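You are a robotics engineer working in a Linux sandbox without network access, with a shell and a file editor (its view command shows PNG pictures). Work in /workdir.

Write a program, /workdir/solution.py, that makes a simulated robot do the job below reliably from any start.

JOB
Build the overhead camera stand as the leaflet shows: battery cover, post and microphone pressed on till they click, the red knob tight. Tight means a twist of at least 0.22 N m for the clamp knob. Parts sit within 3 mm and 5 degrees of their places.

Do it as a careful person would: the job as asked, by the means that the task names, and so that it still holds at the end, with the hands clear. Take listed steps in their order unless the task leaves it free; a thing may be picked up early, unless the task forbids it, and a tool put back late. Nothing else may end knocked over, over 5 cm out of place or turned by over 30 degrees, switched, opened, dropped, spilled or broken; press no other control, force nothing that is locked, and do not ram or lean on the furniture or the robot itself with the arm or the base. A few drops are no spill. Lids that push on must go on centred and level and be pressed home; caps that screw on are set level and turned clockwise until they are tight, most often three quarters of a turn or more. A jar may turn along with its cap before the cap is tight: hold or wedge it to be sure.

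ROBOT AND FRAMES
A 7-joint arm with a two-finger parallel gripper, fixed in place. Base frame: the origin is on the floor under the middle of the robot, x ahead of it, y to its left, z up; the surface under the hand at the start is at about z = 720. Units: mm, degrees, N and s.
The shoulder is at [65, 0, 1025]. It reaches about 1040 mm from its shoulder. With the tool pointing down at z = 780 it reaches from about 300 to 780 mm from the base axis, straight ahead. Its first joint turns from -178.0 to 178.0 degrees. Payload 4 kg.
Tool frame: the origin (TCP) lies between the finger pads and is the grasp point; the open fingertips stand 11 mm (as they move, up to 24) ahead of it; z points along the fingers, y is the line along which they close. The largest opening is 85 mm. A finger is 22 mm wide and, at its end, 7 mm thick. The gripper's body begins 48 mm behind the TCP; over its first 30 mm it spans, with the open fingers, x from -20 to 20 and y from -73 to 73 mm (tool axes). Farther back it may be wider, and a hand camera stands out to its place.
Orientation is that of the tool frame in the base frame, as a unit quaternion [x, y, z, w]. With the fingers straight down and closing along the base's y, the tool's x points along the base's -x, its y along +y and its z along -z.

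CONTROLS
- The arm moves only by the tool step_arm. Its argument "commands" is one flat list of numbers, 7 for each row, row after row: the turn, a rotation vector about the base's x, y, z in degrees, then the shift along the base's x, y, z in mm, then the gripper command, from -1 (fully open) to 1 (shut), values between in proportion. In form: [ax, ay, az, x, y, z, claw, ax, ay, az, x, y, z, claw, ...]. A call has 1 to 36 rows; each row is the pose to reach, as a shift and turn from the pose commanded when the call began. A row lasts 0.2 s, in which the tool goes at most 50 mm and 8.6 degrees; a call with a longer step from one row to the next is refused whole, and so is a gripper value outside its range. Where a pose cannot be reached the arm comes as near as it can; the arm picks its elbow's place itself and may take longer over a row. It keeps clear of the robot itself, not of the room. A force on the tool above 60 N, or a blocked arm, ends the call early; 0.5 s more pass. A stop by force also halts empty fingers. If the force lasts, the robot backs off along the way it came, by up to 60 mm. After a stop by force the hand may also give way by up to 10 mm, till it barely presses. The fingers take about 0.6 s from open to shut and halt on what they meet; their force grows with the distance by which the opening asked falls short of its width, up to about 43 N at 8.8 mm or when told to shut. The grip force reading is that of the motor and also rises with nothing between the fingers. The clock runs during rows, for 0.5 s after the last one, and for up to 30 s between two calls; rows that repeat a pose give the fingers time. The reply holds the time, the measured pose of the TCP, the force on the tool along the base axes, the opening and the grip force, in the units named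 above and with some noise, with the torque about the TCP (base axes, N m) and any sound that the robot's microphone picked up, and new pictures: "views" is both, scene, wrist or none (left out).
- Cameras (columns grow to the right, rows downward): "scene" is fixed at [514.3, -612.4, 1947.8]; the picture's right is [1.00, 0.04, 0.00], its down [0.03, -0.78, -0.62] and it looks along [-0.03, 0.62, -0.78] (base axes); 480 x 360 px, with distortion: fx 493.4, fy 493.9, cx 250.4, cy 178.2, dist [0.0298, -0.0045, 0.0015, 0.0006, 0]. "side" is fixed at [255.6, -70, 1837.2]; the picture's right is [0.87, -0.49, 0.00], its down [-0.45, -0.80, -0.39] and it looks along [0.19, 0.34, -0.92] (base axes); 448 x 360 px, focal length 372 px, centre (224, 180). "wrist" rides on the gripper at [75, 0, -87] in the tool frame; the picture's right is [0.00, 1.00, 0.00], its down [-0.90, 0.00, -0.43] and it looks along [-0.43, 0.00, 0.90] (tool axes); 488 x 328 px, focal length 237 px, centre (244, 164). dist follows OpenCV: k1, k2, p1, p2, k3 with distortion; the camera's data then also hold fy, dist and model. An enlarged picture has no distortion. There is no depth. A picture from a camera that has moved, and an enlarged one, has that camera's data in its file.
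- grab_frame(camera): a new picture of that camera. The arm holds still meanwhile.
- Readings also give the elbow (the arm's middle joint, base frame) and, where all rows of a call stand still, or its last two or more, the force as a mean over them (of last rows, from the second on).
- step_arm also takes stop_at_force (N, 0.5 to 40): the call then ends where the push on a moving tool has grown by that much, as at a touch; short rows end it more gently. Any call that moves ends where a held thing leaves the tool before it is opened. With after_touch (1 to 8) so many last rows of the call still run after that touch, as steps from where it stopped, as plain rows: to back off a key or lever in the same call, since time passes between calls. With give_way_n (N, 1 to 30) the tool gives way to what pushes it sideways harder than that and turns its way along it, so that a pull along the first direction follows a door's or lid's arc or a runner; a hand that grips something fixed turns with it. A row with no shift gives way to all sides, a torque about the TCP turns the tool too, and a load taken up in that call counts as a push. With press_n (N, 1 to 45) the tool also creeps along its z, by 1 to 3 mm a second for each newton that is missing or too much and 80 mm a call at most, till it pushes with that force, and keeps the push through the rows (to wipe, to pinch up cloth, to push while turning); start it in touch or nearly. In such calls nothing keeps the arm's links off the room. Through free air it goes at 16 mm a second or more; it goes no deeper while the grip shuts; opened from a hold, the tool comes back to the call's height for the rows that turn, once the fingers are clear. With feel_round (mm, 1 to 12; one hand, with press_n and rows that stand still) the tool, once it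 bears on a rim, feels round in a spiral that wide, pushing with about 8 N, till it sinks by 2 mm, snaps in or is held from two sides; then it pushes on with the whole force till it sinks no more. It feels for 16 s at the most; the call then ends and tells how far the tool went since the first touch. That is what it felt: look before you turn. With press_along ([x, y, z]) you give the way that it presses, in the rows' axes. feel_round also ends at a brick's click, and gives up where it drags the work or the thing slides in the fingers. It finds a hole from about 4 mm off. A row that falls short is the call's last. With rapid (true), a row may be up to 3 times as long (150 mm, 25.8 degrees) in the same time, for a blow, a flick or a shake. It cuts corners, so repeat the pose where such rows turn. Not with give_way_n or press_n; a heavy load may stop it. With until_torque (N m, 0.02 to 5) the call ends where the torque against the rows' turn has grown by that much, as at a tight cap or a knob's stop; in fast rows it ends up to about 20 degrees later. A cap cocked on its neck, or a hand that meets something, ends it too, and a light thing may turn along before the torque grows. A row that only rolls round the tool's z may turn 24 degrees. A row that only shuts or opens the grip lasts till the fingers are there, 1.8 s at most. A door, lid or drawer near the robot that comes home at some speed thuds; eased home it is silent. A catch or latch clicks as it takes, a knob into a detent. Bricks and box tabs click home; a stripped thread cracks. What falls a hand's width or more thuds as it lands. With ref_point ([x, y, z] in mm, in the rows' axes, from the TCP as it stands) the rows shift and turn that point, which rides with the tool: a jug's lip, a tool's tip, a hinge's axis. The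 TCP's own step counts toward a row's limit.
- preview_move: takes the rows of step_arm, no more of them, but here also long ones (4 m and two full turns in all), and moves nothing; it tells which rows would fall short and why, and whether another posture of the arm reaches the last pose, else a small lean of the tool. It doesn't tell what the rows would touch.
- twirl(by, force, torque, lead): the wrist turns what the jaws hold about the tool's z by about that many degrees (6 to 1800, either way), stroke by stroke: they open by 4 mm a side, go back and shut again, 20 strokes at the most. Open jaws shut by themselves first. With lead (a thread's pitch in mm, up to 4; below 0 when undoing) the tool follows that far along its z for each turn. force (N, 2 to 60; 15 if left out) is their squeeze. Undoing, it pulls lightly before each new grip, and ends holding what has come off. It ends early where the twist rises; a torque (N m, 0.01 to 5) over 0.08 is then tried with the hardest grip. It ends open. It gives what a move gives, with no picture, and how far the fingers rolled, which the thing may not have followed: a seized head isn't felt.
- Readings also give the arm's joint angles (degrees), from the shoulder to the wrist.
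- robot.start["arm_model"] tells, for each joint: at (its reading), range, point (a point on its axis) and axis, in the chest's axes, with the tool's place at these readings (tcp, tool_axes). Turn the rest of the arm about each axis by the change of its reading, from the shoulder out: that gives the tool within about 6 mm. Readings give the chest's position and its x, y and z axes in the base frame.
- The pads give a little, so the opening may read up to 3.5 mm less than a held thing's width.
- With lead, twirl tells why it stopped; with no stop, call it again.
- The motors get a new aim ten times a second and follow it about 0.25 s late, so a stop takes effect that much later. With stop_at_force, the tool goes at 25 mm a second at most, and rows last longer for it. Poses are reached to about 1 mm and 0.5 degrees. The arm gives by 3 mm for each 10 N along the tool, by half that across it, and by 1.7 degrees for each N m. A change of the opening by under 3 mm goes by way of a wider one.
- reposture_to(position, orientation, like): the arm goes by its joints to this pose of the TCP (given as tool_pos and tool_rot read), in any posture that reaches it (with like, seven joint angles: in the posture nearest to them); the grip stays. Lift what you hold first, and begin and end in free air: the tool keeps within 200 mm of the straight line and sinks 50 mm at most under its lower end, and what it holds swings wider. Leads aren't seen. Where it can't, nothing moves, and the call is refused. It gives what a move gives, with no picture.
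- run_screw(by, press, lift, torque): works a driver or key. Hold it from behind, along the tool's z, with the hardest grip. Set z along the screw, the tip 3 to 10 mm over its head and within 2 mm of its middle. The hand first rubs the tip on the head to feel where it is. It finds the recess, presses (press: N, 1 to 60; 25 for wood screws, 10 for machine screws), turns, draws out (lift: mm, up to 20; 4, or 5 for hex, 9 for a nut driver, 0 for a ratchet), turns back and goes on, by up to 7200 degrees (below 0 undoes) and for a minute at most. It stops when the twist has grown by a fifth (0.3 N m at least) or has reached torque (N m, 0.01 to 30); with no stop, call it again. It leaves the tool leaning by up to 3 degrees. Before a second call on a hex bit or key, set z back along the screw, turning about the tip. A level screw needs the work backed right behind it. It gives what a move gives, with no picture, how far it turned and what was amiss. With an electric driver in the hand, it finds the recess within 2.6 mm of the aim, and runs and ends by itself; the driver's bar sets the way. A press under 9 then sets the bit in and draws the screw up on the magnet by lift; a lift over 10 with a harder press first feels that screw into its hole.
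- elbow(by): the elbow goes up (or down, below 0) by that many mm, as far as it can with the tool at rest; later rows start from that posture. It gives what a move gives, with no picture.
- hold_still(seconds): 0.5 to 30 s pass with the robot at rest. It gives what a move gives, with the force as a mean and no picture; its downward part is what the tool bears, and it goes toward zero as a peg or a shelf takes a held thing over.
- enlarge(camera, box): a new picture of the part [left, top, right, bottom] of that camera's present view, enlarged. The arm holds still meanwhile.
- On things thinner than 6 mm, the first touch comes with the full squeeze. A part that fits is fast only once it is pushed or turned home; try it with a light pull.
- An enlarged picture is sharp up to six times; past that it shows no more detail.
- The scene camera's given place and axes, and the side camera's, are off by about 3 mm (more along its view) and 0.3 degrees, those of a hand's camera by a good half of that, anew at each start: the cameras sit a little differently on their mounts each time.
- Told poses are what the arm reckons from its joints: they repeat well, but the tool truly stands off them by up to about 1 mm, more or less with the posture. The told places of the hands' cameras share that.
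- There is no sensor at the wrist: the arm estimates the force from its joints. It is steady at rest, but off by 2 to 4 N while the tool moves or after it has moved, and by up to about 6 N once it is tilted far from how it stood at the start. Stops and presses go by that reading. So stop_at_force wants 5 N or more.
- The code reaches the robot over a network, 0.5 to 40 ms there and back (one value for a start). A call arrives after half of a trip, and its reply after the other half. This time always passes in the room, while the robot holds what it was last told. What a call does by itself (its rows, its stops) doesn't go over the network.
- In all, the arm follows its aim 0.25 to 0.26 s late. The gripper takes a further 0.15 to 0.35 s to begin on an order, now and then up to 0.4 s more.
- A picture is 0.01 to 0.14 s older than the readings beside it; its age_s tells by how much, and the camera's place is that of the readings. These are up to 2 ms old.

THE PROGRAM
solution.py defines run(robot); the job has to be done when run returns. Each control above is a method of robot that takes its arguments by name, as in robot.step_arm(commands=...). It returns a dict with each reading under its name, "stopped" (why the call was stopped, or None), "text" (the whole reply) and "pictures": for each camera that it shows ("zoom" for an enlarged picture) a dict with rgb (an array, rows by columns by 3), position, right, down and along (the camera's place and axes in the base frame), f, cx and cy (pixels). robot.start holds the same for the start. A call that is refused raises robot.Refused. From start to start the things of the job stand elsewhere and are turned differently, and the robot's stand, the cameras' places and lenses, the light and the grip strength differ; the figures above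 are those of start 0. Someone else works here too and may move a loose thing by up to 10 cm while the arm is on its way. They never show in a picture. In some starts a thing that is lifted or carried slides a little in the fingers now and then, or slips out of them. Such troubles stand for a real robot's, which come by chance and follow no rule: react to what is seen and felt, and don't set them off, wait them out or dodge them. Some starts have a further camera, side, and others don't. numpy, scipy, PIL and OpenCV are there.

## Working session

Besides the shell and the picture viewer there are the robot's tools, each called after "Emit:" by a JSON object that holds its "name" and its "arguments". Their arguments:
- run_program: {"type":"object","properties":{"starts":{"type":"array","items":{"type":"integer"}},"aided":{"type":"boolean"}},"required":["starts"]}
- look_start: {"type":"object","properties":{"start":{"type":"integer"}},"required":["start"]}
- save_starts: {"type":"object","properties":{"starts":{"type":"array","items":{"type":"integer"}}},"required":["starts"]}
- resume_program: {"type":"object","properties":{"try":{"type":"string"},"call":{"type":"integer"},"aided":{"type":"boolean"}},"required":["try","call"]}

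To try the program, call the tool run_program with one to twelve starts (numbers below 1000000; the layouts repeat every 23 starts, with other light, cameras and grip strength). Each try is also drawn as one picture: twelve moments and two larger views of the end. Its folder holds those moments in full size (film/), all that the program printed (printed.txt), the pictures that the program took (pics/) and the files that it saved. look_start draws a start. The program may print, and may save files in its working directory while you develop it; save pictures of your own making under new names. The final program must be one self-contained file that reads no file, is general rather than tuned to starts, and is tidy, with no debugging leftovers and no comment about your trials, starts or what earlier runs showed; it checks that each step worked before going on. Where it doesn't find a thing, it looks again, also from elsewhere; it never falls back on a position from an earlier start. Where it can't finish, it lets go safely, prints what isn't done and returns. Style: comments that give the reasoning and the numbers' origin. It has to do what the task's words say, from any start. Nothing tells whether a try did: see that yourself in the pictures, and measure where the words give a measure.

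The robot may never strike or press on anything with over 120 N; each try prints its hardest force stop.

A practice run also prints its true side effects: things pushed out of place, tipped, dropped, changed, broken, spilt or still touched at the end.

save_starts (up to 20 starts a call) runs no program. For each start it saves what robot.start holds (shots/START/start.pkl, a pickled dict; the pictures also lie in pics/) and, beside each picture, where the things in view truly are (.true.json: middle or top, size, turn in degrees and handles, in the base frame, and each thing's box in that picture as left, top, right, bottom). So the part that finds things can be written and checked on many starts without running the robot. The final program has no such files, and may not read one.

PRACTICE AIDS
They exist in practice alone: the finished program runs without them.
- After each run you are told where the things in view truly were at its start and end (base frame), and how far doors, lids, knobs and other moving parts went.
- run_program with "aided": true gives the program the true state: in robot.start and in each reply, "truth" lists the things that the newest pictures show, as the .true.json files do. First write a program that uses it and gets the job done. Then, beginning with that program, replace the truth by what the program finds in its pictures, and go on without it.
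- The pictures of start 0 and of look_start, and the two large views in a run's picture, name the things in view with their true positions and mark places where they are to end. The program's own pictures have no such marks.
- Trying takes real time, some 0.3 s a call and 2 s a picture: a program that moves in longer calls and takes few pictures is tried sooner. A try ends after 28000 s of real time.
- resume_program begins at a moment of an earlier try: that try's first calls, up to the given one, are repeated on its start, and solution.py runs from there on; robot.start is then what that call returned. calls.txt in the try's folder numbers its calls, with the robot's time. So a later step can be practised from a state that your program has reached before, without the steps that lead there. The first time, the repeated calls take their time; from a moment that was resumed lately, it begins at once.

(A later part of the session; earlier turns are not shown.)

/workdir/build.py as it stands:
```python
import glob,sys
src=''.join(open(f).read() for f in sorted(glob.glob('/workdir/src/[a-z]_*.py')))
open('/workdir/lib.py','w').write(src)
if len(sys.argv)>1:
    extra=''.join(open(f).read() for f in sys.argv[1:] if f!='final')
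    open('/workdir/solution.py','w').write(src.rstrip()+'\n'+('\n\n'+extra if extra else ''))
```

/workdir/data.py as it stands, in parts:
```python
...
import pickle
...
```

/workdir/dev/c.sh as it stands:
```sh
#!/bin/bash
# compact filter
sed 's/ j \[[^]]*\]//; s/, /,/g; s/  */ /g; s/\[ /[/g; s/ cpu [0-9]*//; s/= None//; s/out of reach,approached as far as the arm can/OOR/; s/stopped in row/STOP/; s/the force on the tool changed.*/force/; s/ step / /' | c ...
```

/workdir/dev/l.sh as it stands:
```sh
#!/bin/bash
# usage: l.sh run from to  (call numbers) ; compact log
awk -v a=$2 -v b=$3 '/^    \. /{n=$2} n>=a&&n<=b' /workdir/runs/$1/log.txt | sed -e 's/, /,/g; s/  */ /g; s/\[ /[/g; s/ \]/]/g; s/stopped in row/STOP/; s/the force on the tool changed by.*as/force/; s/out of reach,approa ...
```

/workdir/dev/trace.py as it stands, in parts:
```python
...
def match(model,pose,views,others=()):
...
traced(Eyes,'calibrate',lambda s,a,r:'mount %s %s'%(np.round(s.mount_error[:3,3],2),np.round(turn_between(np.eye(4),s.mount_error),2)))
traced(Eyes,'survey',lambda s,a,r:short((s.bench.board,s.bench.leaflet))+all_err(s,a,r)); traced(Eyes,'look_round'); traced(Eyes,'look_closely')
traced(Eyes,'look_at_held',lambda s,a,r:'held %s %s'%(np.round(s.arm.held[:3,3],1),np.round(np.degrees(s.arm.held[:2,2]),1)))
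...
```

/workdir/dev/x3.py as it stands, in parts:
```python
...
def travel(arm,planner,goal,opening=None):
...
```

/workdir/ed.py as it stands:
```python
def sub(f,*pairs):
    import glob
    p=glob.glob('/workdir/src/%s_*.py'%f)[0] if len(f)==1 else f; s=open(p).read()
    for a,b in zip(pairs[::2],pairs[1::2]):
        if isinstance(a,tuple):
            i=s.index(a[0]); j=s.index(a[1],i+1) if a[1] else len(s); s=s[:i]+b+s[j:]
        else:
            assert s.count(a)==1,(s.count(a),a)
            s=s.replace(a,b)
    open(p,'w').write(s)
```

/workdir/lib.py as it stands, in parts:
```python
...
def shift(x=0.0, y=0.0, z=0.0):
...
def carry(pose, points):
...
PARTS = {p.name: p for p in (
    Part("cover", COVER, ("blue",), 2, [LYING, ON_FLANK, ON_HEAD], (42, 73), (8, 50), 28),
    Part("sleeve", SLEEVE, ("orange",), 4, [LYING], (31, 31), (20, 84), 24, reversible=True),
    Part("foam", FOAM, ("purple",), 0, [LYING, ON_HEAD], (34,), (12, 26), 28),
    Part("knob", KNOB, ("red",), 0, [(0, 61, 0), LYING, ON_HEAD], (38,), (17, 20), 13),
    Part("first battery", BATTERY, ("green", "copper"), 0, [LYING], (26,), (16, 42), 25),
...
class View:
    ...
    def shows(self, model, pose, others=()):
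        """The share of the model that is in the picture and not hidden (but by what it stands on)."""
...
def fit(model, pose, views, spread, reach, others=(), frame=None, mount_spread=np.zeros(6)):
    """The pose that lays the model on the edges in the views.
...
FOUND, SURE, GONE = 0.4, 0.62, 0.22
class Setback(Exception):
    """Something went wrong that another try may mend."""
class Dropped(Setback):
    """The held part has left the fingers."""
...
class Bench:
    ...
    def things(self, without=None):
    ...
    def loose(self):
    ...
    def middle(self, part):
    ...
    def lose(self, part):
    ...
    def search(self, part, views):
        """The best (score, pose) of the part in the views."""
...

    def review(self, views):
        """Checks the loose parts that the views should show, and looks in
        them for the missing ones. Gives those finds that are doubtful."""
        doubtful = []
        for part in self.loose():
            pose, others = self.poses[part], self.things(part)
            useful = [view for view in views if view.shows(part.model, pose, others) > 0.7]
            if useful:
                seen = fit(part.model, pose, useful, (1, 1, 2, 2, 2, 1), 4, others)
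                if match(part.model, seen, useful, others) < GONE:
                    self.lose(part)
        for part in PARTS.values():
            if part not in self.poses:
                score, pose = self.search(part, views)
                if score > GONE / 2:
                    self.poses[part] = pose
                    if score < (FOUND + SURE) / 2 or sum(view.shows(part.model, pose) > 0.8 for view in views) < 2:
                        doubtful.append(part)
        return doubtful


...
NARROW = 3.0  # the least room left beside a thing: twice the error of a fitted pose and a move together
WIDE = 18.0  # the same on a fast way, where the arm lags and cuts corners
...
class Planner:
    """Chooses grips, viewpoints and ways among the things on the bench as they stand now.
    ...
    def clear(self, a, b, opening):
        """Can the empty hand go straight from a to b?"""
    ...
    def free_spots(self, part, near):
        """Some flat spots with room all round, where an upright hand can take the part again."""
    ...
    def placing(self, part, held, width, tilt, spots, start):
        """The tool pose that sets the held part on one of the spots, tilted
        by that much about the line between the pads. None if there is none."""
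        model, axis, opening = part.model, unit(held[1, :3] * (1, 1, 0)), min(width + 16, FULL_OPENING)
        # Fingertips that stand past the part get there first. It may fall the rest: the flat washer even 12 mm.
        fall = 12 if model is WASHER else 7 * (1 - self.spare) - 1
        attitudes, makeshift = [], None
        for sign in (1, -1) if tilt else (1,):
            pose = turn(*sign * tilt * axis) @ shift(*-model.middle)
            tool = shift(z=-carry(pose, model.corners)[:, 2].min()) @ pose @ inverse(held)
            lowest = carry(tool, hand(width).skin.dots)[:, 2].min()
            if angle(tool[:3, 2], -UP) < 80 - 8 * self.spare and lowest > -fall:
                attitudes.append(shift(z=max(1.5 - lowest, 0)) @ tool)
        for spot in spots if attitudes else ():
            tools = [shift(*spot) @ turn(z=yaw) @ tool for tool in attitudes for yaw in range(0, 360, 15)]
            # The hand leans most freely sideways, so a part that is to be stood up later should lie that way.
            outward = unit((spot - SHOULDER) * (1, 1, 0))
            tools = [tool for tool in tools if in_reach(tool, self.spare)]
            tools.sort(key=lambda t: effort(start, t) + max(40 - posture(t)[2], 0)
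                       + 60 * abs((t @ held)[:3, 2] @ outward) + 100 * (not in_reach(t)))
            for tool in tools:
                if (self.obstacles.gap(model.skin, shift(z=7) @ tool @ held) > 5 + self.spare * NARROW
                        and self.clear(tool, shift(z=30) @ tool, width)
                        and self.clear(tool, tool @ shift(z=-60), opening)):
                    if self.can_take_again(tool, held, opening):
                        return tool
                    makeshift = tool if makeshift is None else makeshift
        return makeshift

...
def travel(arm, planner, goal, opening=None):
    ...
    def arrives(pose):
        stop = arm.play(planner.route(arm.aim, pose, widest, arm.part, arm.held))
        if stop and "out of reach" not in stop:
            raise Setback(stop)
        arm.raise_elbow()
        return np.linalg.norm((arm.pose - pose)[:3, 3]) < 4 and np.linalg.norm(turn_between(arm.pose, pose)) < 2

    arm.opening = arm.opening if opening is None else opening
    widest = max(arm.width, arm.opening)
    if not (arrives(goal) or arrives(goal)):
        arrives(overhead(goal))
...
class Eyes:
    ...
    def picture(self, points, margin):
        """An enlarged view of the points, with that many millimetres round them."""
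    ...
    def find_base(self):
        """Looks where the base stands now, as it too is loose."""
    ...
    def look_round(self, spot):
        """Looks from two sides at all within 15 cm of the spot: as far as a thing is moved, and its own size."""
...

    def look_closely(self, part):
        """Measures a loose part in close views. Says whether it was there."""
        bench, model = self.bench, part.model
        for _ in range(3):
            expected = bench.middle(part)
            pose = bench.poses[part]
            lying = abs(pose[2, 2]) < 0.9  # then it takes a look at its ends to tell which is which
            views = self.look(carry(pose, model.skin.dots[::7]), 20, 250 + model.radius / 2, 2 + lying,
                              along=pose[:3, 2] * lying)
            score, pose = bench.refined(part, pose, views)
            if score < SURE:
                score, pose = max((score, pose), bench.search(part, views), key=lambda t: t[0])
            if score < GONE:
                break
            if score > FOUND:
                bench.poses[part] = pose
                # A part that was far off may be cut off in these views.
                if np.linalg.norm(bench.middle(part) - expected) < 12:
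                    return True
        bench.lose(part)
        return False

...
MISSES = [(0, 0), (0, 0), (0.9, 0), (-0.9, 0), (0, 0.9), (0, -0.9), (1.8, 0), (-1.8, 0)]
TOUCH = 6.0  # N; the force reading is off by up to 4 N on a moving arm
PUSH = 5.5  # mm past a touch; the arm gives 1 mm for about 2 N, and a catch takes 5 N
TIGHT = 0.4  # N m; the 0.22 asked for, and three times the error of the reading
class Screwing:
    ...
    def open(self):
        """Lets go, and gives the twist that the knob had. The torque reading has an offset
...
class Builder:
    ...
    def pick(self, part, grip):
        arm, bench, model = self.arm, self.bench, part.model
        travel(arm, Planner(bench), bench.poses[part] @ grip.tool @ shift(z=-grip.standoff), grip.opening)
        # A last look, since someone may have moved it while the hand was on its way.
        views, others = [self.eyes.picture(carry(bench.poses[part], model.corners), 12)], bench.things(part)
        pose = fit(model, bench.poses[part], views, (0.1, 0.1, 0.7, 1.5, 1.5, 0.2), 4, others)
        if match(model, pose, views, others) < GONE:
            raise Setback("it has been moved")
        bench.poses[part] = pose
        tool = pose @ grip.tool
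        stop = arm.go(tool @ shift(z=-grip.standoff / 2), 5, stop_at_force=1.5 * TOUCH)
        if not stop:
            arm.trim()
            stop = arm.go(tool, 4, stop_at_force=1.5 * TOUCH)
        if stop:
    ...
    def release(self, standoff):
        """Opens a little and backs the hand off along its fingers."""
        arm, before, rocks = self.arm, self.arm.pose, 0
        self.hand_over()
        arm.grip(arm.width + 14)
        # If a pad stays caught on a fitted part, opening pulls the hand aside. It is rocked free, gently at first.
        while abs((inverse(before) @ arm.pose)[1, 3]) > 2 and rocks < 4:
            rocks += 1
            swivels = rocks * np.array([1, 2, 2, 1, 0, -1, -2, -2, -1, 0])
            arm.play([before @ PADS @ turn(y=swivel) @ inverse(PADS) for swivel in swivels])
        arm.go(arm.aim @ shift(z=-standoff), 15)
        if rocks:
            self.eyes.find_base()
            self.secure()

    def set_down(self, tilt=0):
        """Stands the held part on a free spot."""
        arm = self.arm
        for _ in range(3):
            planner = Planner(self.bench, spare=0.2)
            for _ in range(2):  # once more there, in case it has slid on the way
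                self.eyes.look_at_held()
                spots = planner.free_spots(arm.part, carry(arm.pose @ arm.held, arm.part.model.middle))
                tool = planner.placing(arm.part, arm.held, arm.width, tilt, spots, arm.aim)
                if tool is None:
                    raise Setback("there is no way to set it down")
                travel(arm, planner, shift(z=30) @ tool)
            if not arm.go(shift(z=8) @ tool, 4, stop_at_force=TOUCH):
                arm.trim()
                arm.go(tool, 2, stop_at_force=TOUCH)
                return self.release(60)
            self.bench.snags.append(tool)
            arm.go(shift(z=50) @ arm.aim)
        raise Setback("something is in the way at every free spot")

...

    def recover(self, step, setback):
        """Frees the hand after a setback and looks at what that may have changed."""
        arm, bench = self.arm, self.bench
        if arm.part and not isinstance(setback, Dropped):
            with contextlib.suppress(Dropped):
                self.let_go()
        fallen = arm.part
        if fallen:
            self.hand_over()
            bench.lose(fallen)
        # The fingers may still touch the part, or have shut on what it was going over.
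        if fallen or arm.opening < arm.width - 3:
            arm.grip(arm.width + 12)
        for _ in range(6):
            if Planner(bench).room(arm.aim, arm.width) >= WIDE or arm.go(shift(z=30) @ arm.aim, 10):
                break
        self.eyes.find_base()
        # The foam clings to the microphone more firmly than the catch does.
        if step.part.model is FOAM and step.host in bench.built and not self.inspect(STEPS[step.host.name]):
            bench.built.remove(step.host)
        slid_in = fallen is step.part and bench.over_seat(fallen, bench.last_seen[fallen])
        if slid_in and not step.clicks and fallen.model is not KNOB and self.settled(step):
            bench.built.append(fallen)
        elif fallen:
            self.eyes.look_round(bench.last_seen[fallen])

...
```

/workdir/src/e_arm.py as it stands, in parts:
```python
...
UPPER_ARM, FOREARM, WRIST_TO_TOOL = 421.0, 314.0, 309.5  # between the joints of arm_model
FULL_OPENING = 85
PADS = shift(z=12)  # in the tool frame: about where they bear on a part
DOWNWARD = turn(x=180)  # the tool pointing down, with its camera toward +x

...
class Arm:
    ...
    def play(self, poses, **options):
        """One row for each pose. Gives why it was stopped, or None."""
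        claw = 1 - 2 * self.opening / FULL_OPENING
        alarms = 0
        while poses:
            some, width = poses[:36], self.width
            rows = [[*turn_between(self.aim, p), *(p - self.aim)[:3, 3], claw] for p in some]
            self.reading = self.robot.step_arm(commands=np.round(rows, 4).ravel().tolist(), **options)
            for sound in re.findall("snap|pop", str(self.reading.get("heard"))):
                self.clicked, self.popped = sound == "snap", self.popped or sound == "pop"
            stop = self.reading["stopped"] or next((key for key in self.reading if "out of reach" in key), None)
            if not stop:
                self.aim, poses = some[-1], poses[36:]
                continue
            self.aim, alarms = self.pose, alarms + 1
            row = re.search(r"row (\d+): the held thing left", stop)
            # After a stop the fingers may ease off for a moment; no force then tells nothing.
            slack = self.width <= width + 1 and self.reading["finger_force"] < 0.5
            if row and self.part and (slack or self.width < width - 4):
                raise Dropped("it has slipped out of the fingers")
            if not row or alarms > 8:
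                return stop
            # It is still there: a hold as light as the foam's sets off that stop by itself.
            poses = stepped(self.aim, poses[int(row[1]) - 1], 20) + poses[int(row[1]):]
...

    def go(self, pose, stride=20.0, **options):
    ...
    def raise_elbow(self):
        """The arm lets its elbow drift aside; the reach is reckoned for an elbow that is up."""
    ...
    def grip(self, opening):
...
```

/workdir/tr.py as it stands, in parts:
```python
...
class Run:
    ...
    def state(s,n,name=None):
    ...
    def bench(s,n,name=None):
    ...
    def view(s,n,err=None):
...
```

View /workdir/tmp/v.png

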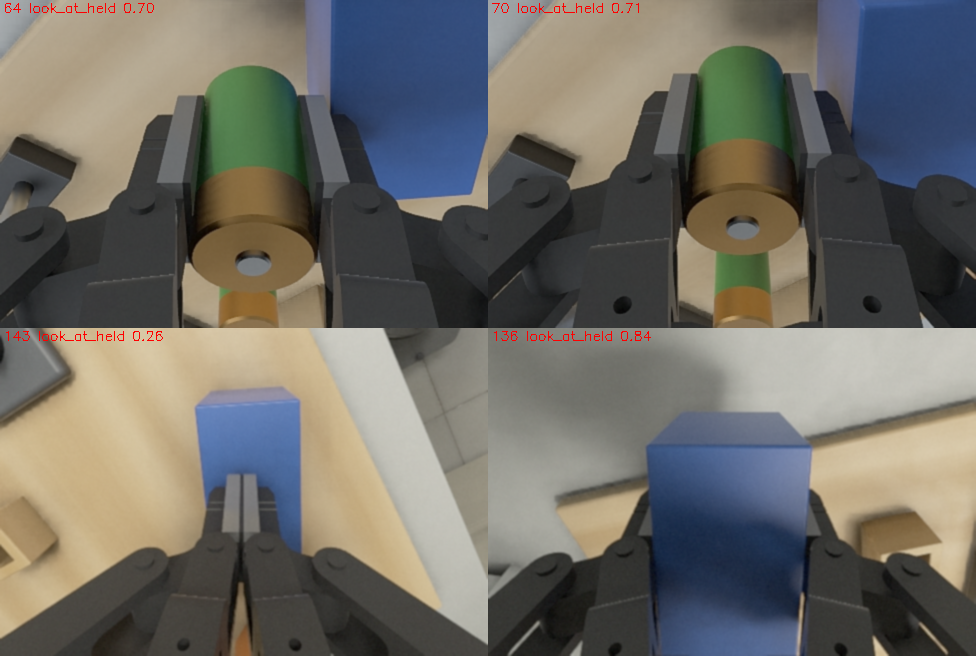

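```bash
cd /workdir && dev/l.sh 037_start61 135 146 200 | grep -v "repo\|! " | dev/c.sh 150; dev/l.sh 037_start60 48 54 | grep "^ \. " | dev/c.sh 70; cat > tmp/q.py <<'E'
from tr import *
R=Run('037_start61')
for n in R.shots:
    if 125<n<160: print(n,[(t['name'][-6:],t['centre'],t['tilt']) for t in R.shots[n]['truth'] if np.hypot(t['centre'][0]-298,t['centre'][1]-342)<150])
st=R.state(136,'look_at_held'); b=R.bench(136,'look_at_held'); P=PARTS[st['part']]; pl=Planner(b,spare=.2)
sp=pl.free_spots(P,carry(st['aim']@st['held'],P.model.middle)); t=pl.placing(P,st['held'],42,0,sp,st['aim']); print(sp[:2],t[:3,3],{p.name:b.middle(p) for p in b.loose()})
E
OMP_NUM_THREADS=1 python3 -c "exec(open('tmp/q.py').read())"
```

```text
 . 135 5 t 219.4 [428.9,554.3,797.4] F [-1.8,0.3,-0.7] Mz 0.02 w 42.4 26.3 
 < pick cover  
 > set_down 0 @ 135
 match cover 0.84 ERR [-0.1 -0.1 1.1] tilt 13.4/14 yaw 30.4/31.0
 match cover 0.84 ERR [-0. -0.1 1.2] tilt 13.5/14 yaw 30.4/31.0
 < look_at_held  held [-5. 0.2 30.9] [10.2 -0.]
 . 137 20 t 224.6 [298.2,342.2,812.4] F [-4.2,-2.1,41.6] Mz 0.19 w 0.0 16.6 
 . 138 2 t 225.6 [298.2,342.2,812.4] F [-4.2,-1.8,41.3] Mz 0.18 w 0.0 16.7 
 . 139 20 t 226.8 [294.8,335.8,830.6] F [-3.1,0.7,0.1] Mz 0.18 w 0.0 22.0 STOP 4: the held thing left the tool; the commande 
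 . 140 18 t 230.9 [278.4,314.1,1131.9] F [-3.5,0.1,1.2] Mz 0.09 w 0.0 21.6 
 . 142 20 t 237.2 [295.3,338.2,812.4] F [-9.3,-10.9,44.0] Mz 0.26 w 0.0 17.0 
> recover cover the arm falls short @ 142
 > let_go @ 142
 > set_down 0 @ 142
 match cover 0.03 ERR [3.3 5.6 49.1] tilt 0.9/0 yaw -75.2/-71.0
 match cover 0.20 ERR [5.3 0.3 31.9] tilt 5.3/0 yaw -75.0/-71.0
 match cover 0.26 ERR [2. 9.9 18.4] tilt 50.0/0 yaw -75.5/-71.0
 < look_at_held  held [9. 0.4 54.1] [-37.4 -0.]
 . 144 19 t 241.8 [292.9,325.7,812.8] F [-2.0,-0.2,7.5] Mz 0.01 w 0.0 16.9 
 match cover 0.02 ERR [-24.1 7.6 34.1] tilt 0.5/0 yaw -30.0/-71.0
 match cover 0.04 ERR [-24.9 8. 41.3] tilt 3.8/0 yaw -30.0/-71.0
 match cover 0.28 ERR [14.4 -14.3 31.9] tilt 9.4/0 yaw -30.1/-71.0
 < look_at_held  held [47.1 0.4 23.3] [-44.1 -0.1]
 . 146 3 t 243.1 [257.6,345.3,813.7] F [-3.6,0.6,-1.1] Mz -0.22 w 0.0 21.0 
 . 48 8 t 84.2 [538.1,520.5,894.7] F [-1.2,-0.9,1.1] Mz -0.06 w 85.1 0
 . 50 5 t 85.9 [509.6,476.8,880.6] F [0.7,0.6,1.4] Mz -0.19 w 85.1 0.0
 . 52 4 t 87.9 [572.3,509.1,825.4] F [-1.0,1.5,0.2] Mz -0.09 w 50.1 0.
 . 54 7 9.0 t 89.9 [579.0,507.5,791.8] F [-1.0,0.8,0.9] Mz -0.04 w 50.
127 [('sleeve', [245.0, 466.0, 778.0], 0)]
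129 [('sleeve', [245.0, 466.0, 778.0], 0)]
131 [('sleeve', [245.0, 466.0, 778.0], 0)]
136 [('sleeve', [245.0, 466.0, 778.0], 0)]
143 [('sleeve', [245.0, 466.0, 778.0], 0), (' cover', [292.0, 332.0, 760.0], 0)]
145 [('sleeve', [245.0, 466.0, 778.0], 0), (' cover', [292.0, 332.0, 760.0], 0)]
149 [('sleeve', [245.0, 466.0, 778.0], 0), (' cover', [264.0, 349.0, 760.0], 0)]
152 [('sleeve', [245.0, 466.0, 778.0], 0), (' cover', [264.0, 349.0, 760.0], 0)]
154 [('sleeve', [245.0, 466.0, 778.0], 0), (' cover', [264.0, 349.0, 760.0], 0)]
156 [('sleeve', [245.0, 466.0, 778.0], 0), (' cover', [264.0, 349.0, 760.0], 0)]
158 [('sleeve', [245.0, 466.0, 778.0], 0), (' cover', [264.0, 349.0, 760.0], 0)]
[array([296.1 , 338.78, 732.05]), array([381.02, 508.45, 732.05])] [295.82 339.8  763.55] {'sleeve': array([245.02, 466.19, 778.08]), 'foam': array([590.5 , -16.1 , 752.03]), 'knob': array([805.72, 126.56, 745.06]), 'boom': array([397.37, 152.71, 751.08]), 'lamp': array([804.7 ,  18.63, 748.09]), 'weight': array([639.38, -94.95, 743.19]), 'mic': array([310.43, 536.45, 769.55]), 'washer': array([594.16,  55.27, 741.55]), 'camera': array([784.74, -86.25, 742.28]), 'post': array([230.67, 673.75, 733.53])}
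```

```bash
cd /workdir && cat > tmp/e.py <<'E'
from ed import sub
sub('e',('''            stop = self.reading["stopped"] or''','''            if not row or alarms'''),
'''            stop = self.reading["stopped"] or next((key for key in self.reading if "out of reach" in key), None)
            self.aim = self.pose if stop else some[-1]
            row = re.search(r"row (\\d+): the held thing left", stop or "")
            # After a stop the fingers may ease off for a moment; no force then tells nothing.
            slack = self.width <= width + 1 and self.reading["finger_force"] < 0.5
            # A slip in the last rows stops nothing: only the shut fingers tell of it.
            if self.part and (self.width < 3 or row and (slack or self.width < width - 4)):
                raise Dropped("it has slipped out of the fingers")
            if not stop:
                poses = poses[36:]
                continue
            alarms += 1
''')
sub('g','''            raise Setback(stop)
        arm.raise_elbow()
''','''            raise Setback(stop)
        if np.linalg.norm(arm.reading["wrist_force"]) > 2.5 * TOUCH:
            planner.bench.snags.append(pose)
            arm.go(shift(z=60) @ arm.aim, 10)
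            raise Setback("the hand has come down on something")
        arm.raise_elbow()
''',
'''    def look_closely(self, part):''','''    def check_neighbours(self, part):
        """Are the loose parts round this one still there, as far as they show from here?
        If not, the hand goes to look for them. Says whether it has stayed."""
        bench = self.bench
        middle = bench.middle(part)
        near = [other for other in bench.loose() if 0 < np.linalg.norm(bench.middle(other) - middle) < 160]
        gone = bench.strike_off(near, [self.picture(middle[None], 500)]) if near else []
        for other in gone:
            self.look_round(bench.last_seen[other])
        return not gone

    def look_closely(self, part):''')
sub('d',('''    def review(self, views):''','''        for part in PARTS.values():
            if part not in self.poses:'''),'''    def strike_off(self, parts, views):
        """Counts those of the parts as missing that the views should show and don't. Gives them."""
        for part in parts:
            pose, others = self.poses[part], self.things(part)
            useful = [view for view in views if view.shows(part.model, pose, others) > 0.7]
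            if useful:
                seen = fit(part.model, pose, useful, (1, 1, 2, 2, 2, 1), 4, others)
                if match(part.model, seen, useful, others) < GONE:
                    self.lose(part)
        return [part for part in parts if part not in self.poses]

    def review(self, views):
        """Checks the loose parts in the views, and looks for the missing ones. Gives the finds that are doubtful."""
        self.strike_off(self.loose(), views)
        doubtful = []
''')
sub('e','''FULL_OPENING = 85
''','''FULL_OPENING = 85
TOUCH = 6.0  # N; the force reading is off by up to 4 N on a moving arm
''')
sub('h','''TOUCH = 6.0  # N; the force reading is off by up to 4 N on a moving arm
''','',
('''        travel(arm, Planner(bench), bench.poses[part] @ grip.tool''','''        if match(model, pose, views, others) < GONE:'''),
'''        pose = bench.poses[part]
        ready = pose @ grip.tool @ shift(z=-grip.standoff)
        travel(arm, Planner(bench), ready, grip.opening)
        # A last look, since someone may have moved a thing while the hand was on its way.
        if not self.eyes.check_neighbours(part):
            travel(arm, Planner(bench), ready)
        views, others = [self.eyes.picture(carry(pose, model.corners), 12)], bench.things(part)
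        pose = fit(model, pose, views, (0.1, 0.1, 0.7, 1.5, 1.5, 0.2), 4, others)
''',
'''                travel(arm, planner, shift(z=30) @ tool)
''','''                travel(arm, planner, shift(z=60) @ tool)  # the rest by touch, should a thing have been put there
''',
'''            arm.go(shift(z=50) @ arm.aim)
        raise Setback("something is in the way''','''            arm.go(shift(z=90) @ tool)
        raise Setback("something is in the way''',
('''        for _ in range(6):
            if Planner(bench).room''','''        self.eyes.find_base()
        # The foam'''),'''        self.back_off(60 if fallen else 0)
''',
'''    def recover(self, step, setback):''','''    def back_off(self, least):
        """Raises the empty hand by at least that much, and till it is well clear, unless something is over it."""
        arm, planner = self.arm, Planner(self.bench)
        for risen in range(0, 180, 30):
            room, higher = planner.room(arm.aim, arm.width), shift(z=30) @ arm.aim
            if (room >= WIDE and risen >= least or planner.room(higher, arm.width) < min(room - 2, NARROW)
                    or arm.go(higher, 10)):
                break

    def recover(self, step, setback):''')
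sub('f','''                        and self.clear(tool, shift(z=30) @ tool, width)''','''                        and self.clear(tool, shift(z=60) @ tool, width)''')
E
python3 -c "exec(open('tmp/e.py').read())"; sed -i "s/traced(Eyes,'look_round');/traced(Eyes,'look_round'); traced(Eyes,'check_neighbours');/" dev/trace.py; python3 build.py dev/trace.py dev/x3.py; sed -n '/    def play/,/    def go/p' src/e_arm.py; OMP_NUM_THREADS=1 python3 tr.py 037_start67 -330 330 -332 332 -346 346
```

```text
    def play(self, poses, **options):
        """One row for each pose. Gives why it was stopped, or None."""
        claw = 1 - 2 * self.opening / FULL_OPENING
        alarms = 0
        while poses:
            some, width = poses[:36], self.width
            rows = [[*turn_between(self.aim, p), *(p - self.aim)[:3, 3], claw] for p in some]
            self.reading = self.robot.step_arm(commands=np.round(rows, 4).ravel().tolist(), **options)
            for sound in re.findall("snap|pop", str(self.reading.get("heard"))):
                self.clicked, self.popped = sound == "snap", self.popped or sound == "pop"
            stop = self.reading["stopped"] or next((key for key in self.reading if "out of reach" in key), None)
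            self.aim = self.pose if stop else some[-1]
            row = re.search(r"row (\d+): the held thing left", stop or "")
            # After a stop the fingers may ease off for a moment; no force then tells nothing.
            slack = self.width <= width + 1 and self.reading["finger_force"] < 0.5
            # A slip in the last rows stops nothing: only the shut fingers tell of it.
            if self.part and (self.width < 3 or row and (slack or self.width < width - 4)):
                raise Dropped("it has slipped out of the fingers")
            if not stop:
                poses = poses[36:]
                continue
            alarms += 1
            if not row or alarms > 8:
                return stop
            # It is still there: a hold as light as the foam's sets off that stop by itself.
            poses = stepped(self.aim, poses[int(row[1]) - 1], 20) + poses[int(row[1]):]
        return None

    def go(self, pose, stride=20.0, **options):Traceback (most recent call last):
  File "/workdir/tr.py", line 38, in <module>
    elif a.lstrip('-').isdigit(): ims.append(R.show(abs(int(a)),a[0]!='-'))
                                             ~~~~~~^^^^^^^^^^^^^^^^^^^^^^^
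  File "/workdir/tr.py", line 32, in show
    b=s.best(n); im=draw(s.view(n),[(MOD[x[2]],x[3]) for x in b] if overlay else [],scale)
                         ~~~~~~^^^
  File "/workdir/tr.py", line 19, in view
    c=dict(s.shots[n]); c['rgb']=cv2.imdecode(c['png'],1); st=s.state(10**9)
           ~~~~~~~^^^
KeyError: 330
```

View /workdir/tmp/v.png

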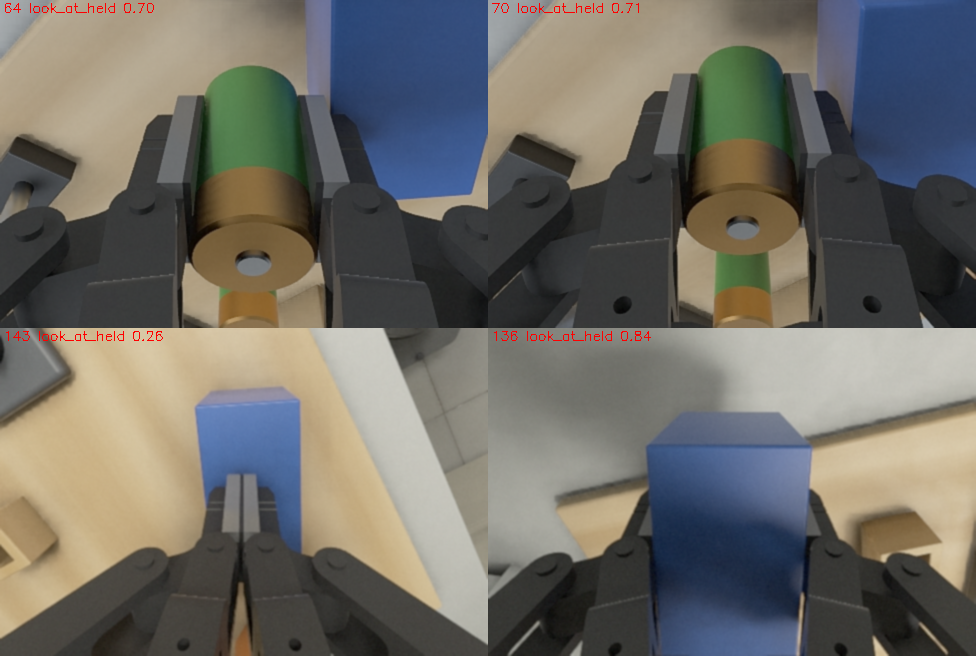

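```bash
cd /workdir && ls && ls src dev && wc -l src/*.py && awk 'length>120' src/*.py | head
```

```text
bak
build.py
data.py
dev
dims.py
ed.py
lib.py
lst.py
meas.py
mont.py
pics
probe_lib.py
runs
shots
sl.py
solution.py
src
start0
t.py
t10.py
t11.py
t12.py
t13.py
t14.py
t2.py
t3.py
t4.py
t5.py
t6.py
t7.py
t8.py
t9.py
tmp
tr.py
v.py
dev:
arm2.py
c.sh
common.py
l.sh
lg.sh
lg2.sh
p6.py
phys1.py
phys2.py
phys3.py
phys4.py
phys5.py
s.sh
trace.py
x1.py
x2.py
x3.py
x4.py
zoom.py

src:
a_geom.py
b_models.py
c_vision.py
d_bench.py
e_arm.py
f_plan.py
g_eyes.py
h_build.py
   234 src/a_geom.py
   169 src/b_models.py
   277 src/c_vision.py
   273 src/d_bench.py
   151 src/e_arm.py
   319 src/f_plan.py
   246 src/g_eyes.py
   590 src/h_build.py
  2259 total
```

```bash
cd /workdir && cat build.py && cat dev/x3.py && cat dev/trace.py | head -120
```

```text
import glob,sys
src=''.join(open(f).read() for f in sorted(glob.glob('/workdir/src/[a-z]_*.py')))
open('/workdir/lib.py','w').write(src)
if len(sys.argv)>1:
    extra=''.join(open(f).read() for f in sys.argv[1:] if f!='final')
    open('/workdir/solution.py','w').write(src.rstrip()+'\n'+('\n\n'+extra if extra else ''))
import os
_m=re.search(r'(\d+)_start(\d+)',os.getcwd())
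_seed=int(_m[2]) if _m else 99
_rng=np.random.default_rng(_seed+int(_m[1]) if _m else None)
_victims=set(_rng.choice(list(STEPS),3,replace=False)) if _seed>=46 else set()
print('cwd',os.getcwd(),'practice drops',[str(v) for v in _victims])
_travel=travel
def travel(arm,planner,goal,opening=None):
    if arm.part and arm.part.name in _victims and TAP.stack[-1].startswith('take_aim'):
        _victims.discard(arm.part.name)
        rows=planner.route(arm.aim,goal,arm.width,arm.part,arm.held); k=max(1,int(len(rows)*_rng.uniform(.3,1.0)))
        arm.play(rows[:k]); part,arm.part=arm.part,None; o=arm.opening
        arm.grip(arm.width+8); arm.grip(o); arm.part=part; TAP.log('## injected drop',part.name); print('(practice drop)',end=' ')
        raise Dropped("it has slipped out of the fingers")
    return _travel(arm,planner,goal,opening)
import pickle, time, traceback
np.set_printoptions(suppress=True)
NAME={'green battery':'battery','battery cover':'cover','stand post':'post','spacer sleeve':'sleeve','camera boom':'boom','wide washer':'washer','clamp knob':'knob','brass counterweight':'weight','spot lamp':'lamp','small camera':'camera','pencil microphone':'mic','foam windscreen':'foam','camera stand base':'base'}
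class Tap:
    def __init__(s,robot):
        s.r=robot; s.start=robot.start; s.Refused=robot.Refused; s.f=open('log.txt','w'); s.n=0; s.shots=[]; s.last=robot.start; s.stack=[]; s.truth={}; s.states={}; s.b=None; s.fits=[]
    def log(s,*a):
        print(*a,file=s.f); s.f.flush()
    def __getattr__(s,name):
        def call(**kw):
            r=getattr(s.r,name)(**kw); s.n+=1
            k={a:b for a,b in kw.items() if a!='commands'}
            if 'tool_pos' in r:
                s.last=r
                extra={a:b for a,b in r.items() if a=='heard' or 'reach' in a}
                s.log('    .',s.n,name[:4],len(kw.get('commands',[]))//7,*k.values(),'t',r['t'],r['tool_pos'],'F',r['wrist_force'],'Mz',r['moment'][2],*(['yaw %.1f'%heading(Rotation.from_quat(r['tool_rot']).as_matrix()[:,0])] if 'tighten' in s.stack else []),'w',r['width'],r['finger_force'],'j',[int(j) for j in r['joint angles']],(r['stopped'] or '')[:60],extra or '')
            for p in r.get('pictures',{}).values():
                q=dict(p,tag='/'.join(s.stack),n=s.n,cam=kw.get('camera'),tool_pos=s.last['tool_pos'],tool_R=Rotation.from_quat(s.last['tool_rot']).as_matrix(),width=s.last['width'],truth=r.get('truth'))
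                q['png']=cv2.imencode('.png',q.pop('rgb'))[1]; s.shots.append(q); p['n']=s.n
            by={}
            for t in r.get('truth') or []:
                if t['name'] in NAME: by.setdefault(NAME[t['name']],[]).append(t)
            s.truth.update(by)
            return r
        return call
    def err(s,name,model,pose):
        ts=s.truth.get(name.split()[-1])
        if not ts or pose is None: return ''
        c=carry(pose,model.middle); t=min(ts,key=lambda t:np.linalg.norm(c-t['centre']))
        return 'ERR %s tilt %.1f/%s yaw %.1f/%s'%(np.round(c-t['centre'],1),angle(pose[:3,2],UP),t['tilt'],heading(pose[:3,0]),t['yaw'])
    def save(s): pickle.dump(dict(shots=s.shots,states=s.states,fits=s.fits),open('trace.pkl','wb'))
TAP=None
def short(x):
    if isinstance(x,Part): return x.name
    if isinstance(x,Step): return x.part.name
    if isinstance(x,Grip): return 'grip(pitch %.0f tcp %s open %s lift %s)'%(angle(x.tool[:3,2],-UP),np.round(x.tool[:3,3]),x.opening,None if x.lift is None else np.round(x.lift))
    if isinstance(x,np.ndarray): return '%s/%.0f'%(np.round(x[:3,3],1),angle(x[:3,2],UP)) if x.shape==(4,4) else str(np.round(x)) if x.size<4 else ''
    if isinstance(x,tuple): return ' '.join(map(short,x))
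    if isinstance(x,(float,np.floating)): return '%.2f'%x
    return '' if isinstance(x,list) else str(x)
def state():
    b=TAP.b; e=b.eyes; B=e.bench; a=b.arm
    return dict(board=B.board,base=B.base,leaflet=B.leaflet,poses={p.name:q for p,q in B.poses.items()},built=[p.name for p in B.built],mount=e.mount,error=e.mount_error,grey=e.grey,aim=a.aim,opening=a.opening,part=a.part and a.part.name,held=a.held)
def traced(cls,name,after=None):
    f=getattr(cls,name)
    def g(self,*a,**k):
        pad=' '*len(TAP.stack); t0=time.process_time()
        if TAP.b.bench: TAP.states[TAP.n,name]=state()
        if cls is Builder: TAP.log(pad+'>',name,short(a),'@',TAP.n)
        TAP.stack.append(name+(':'+short(a[0]) if a and isinstance(a[0],(Part,Step)) else ''))
        try: r=f(self,*a,**k)
        except Setback as e: TAP.log(pad+'!',name,'SETBACK',e); raise
        finally: TAP.stack.pop()
        TAP.log(pad+'<',name,short(a[:1]),'=',short(r),'cpu %.0f'%(time.process_time()-t0),after(self,a,r) if after else '')
        return r
    setattr(cls,name,g)
def all_err(self,a,r):
    B=TAP.b.bench
    return ''.join('\n      %s %s'%(p.name,short(B.poses[p])+' '+TAP.err(p.name,p.model,B.poses[p]) if p in B.poses else 'MISSING') for p in PARTS.values() if p not in B.built)
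MODELS={id(v):k.lower() for k,v in list(globals().items()) if isinstance(v,Model)}
_match=match
def match(model,pose,views,others=()):
    r=_match(model,pose,views,others); n=MODELS.get(id(model),'foam')
    TAP.fits.append((TAP.n,'/'.join(TAP.stack),n,pose,[v.n for v in views],r))
    if (TAP.stack or [''])[-1].split(':')[0] not in ('search','survey','look_round'): TAP.log('       match',n,'%.2f'%r,TAP.err(n,model,pose))
    return r
_vi=View.__init__
def vi(self,picture,*a): _vi(self,picture,*a); self.n=picture.get('n')
View.__init__=vi
_bi=Builder.__init__
def bi(self,robot): _bi(self,robot); TAP.b=self
Builder.__init__=bi
traced(Bench,'search',lambda s,a,r:TAP.err(a[0].name,a[0].model,r[1]))
traced(Eyes,'find_bench',lambda s,a,r:short((s.bench.board,s.bench.leaflet)))
traced(Eyes,'calibrate',lambda s,a,r:'mount %s %s'%(np.round(s.mount_error[:3,3],2),np.round(turn_between(np.eye(4),s.mount_error),2)))
traced(Eyes,'survey',lambda s,a,r:short((s.bench.board,s.bench.leaflet))+all_err(s,a,r)); traced(Eyes,'look_round'); traced(Eyes,'check_neighbours'); traced(Eyes,'look_closely')
traced(Eyes,'look_at_held',lambda s,a,r:'held %s %s'%(np.round(s.arm.held[:3,3],1),np.round(np.degrees(s.arm.held[:2,2]),1)))
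for n in ('fitting_grip','righting','shoving'): traced(Planner,n)
def host_err(s,a,r):
    h=a[0].host
    return TAP.err(h.name,h.model,s.bench.poses[h]) if h else TAP.err('base',BASE,s.bench.base)
for n,f in list(vars(Builder).items()):
    if callable(f) and n not in ('__init__','settled','landing','missing','boom_line','hand_over','build','complete','secure','sits','release','undone','leave_knob'): traced(Builder,n,host_err if n=='take_aim' else None)
traced(Screwing,'open'); traced(Screwing,'tighten',lambda s,a,r:'%s turned %.0f'%(s.tight,s.turned)); traced(Eyes,'find_base',lambda s,a,r:TAP.err('base',BASE,s.bench.base)); traced(Eyes,'look_at_host')
_run=run
def run(robot):
    global TAP
    TAP=Tap(robot)
    try: _run(TAP)
    except Exception: TAP.log(traceback.format_exc()); print(traceback.format_exc()[-400:])
    finally: TAP.save()
```

```bash
cd /workdir && python3 build.py && time OMP_NUM_THREADS=1 python3 t13.py 0 300 2>&1 | tail -15
```

```text
288 (6, 2) cover [-330.  263.    9.] r 825 tilt 90 ['shove', 'shove', 90, 0] 2
[((True, 0), 122), ((True, 1), 117), ((True, 2), 60), ((True, 4), 1)]
real	3m30.891s
user	3m19.140s
sys	0m7.543s
```

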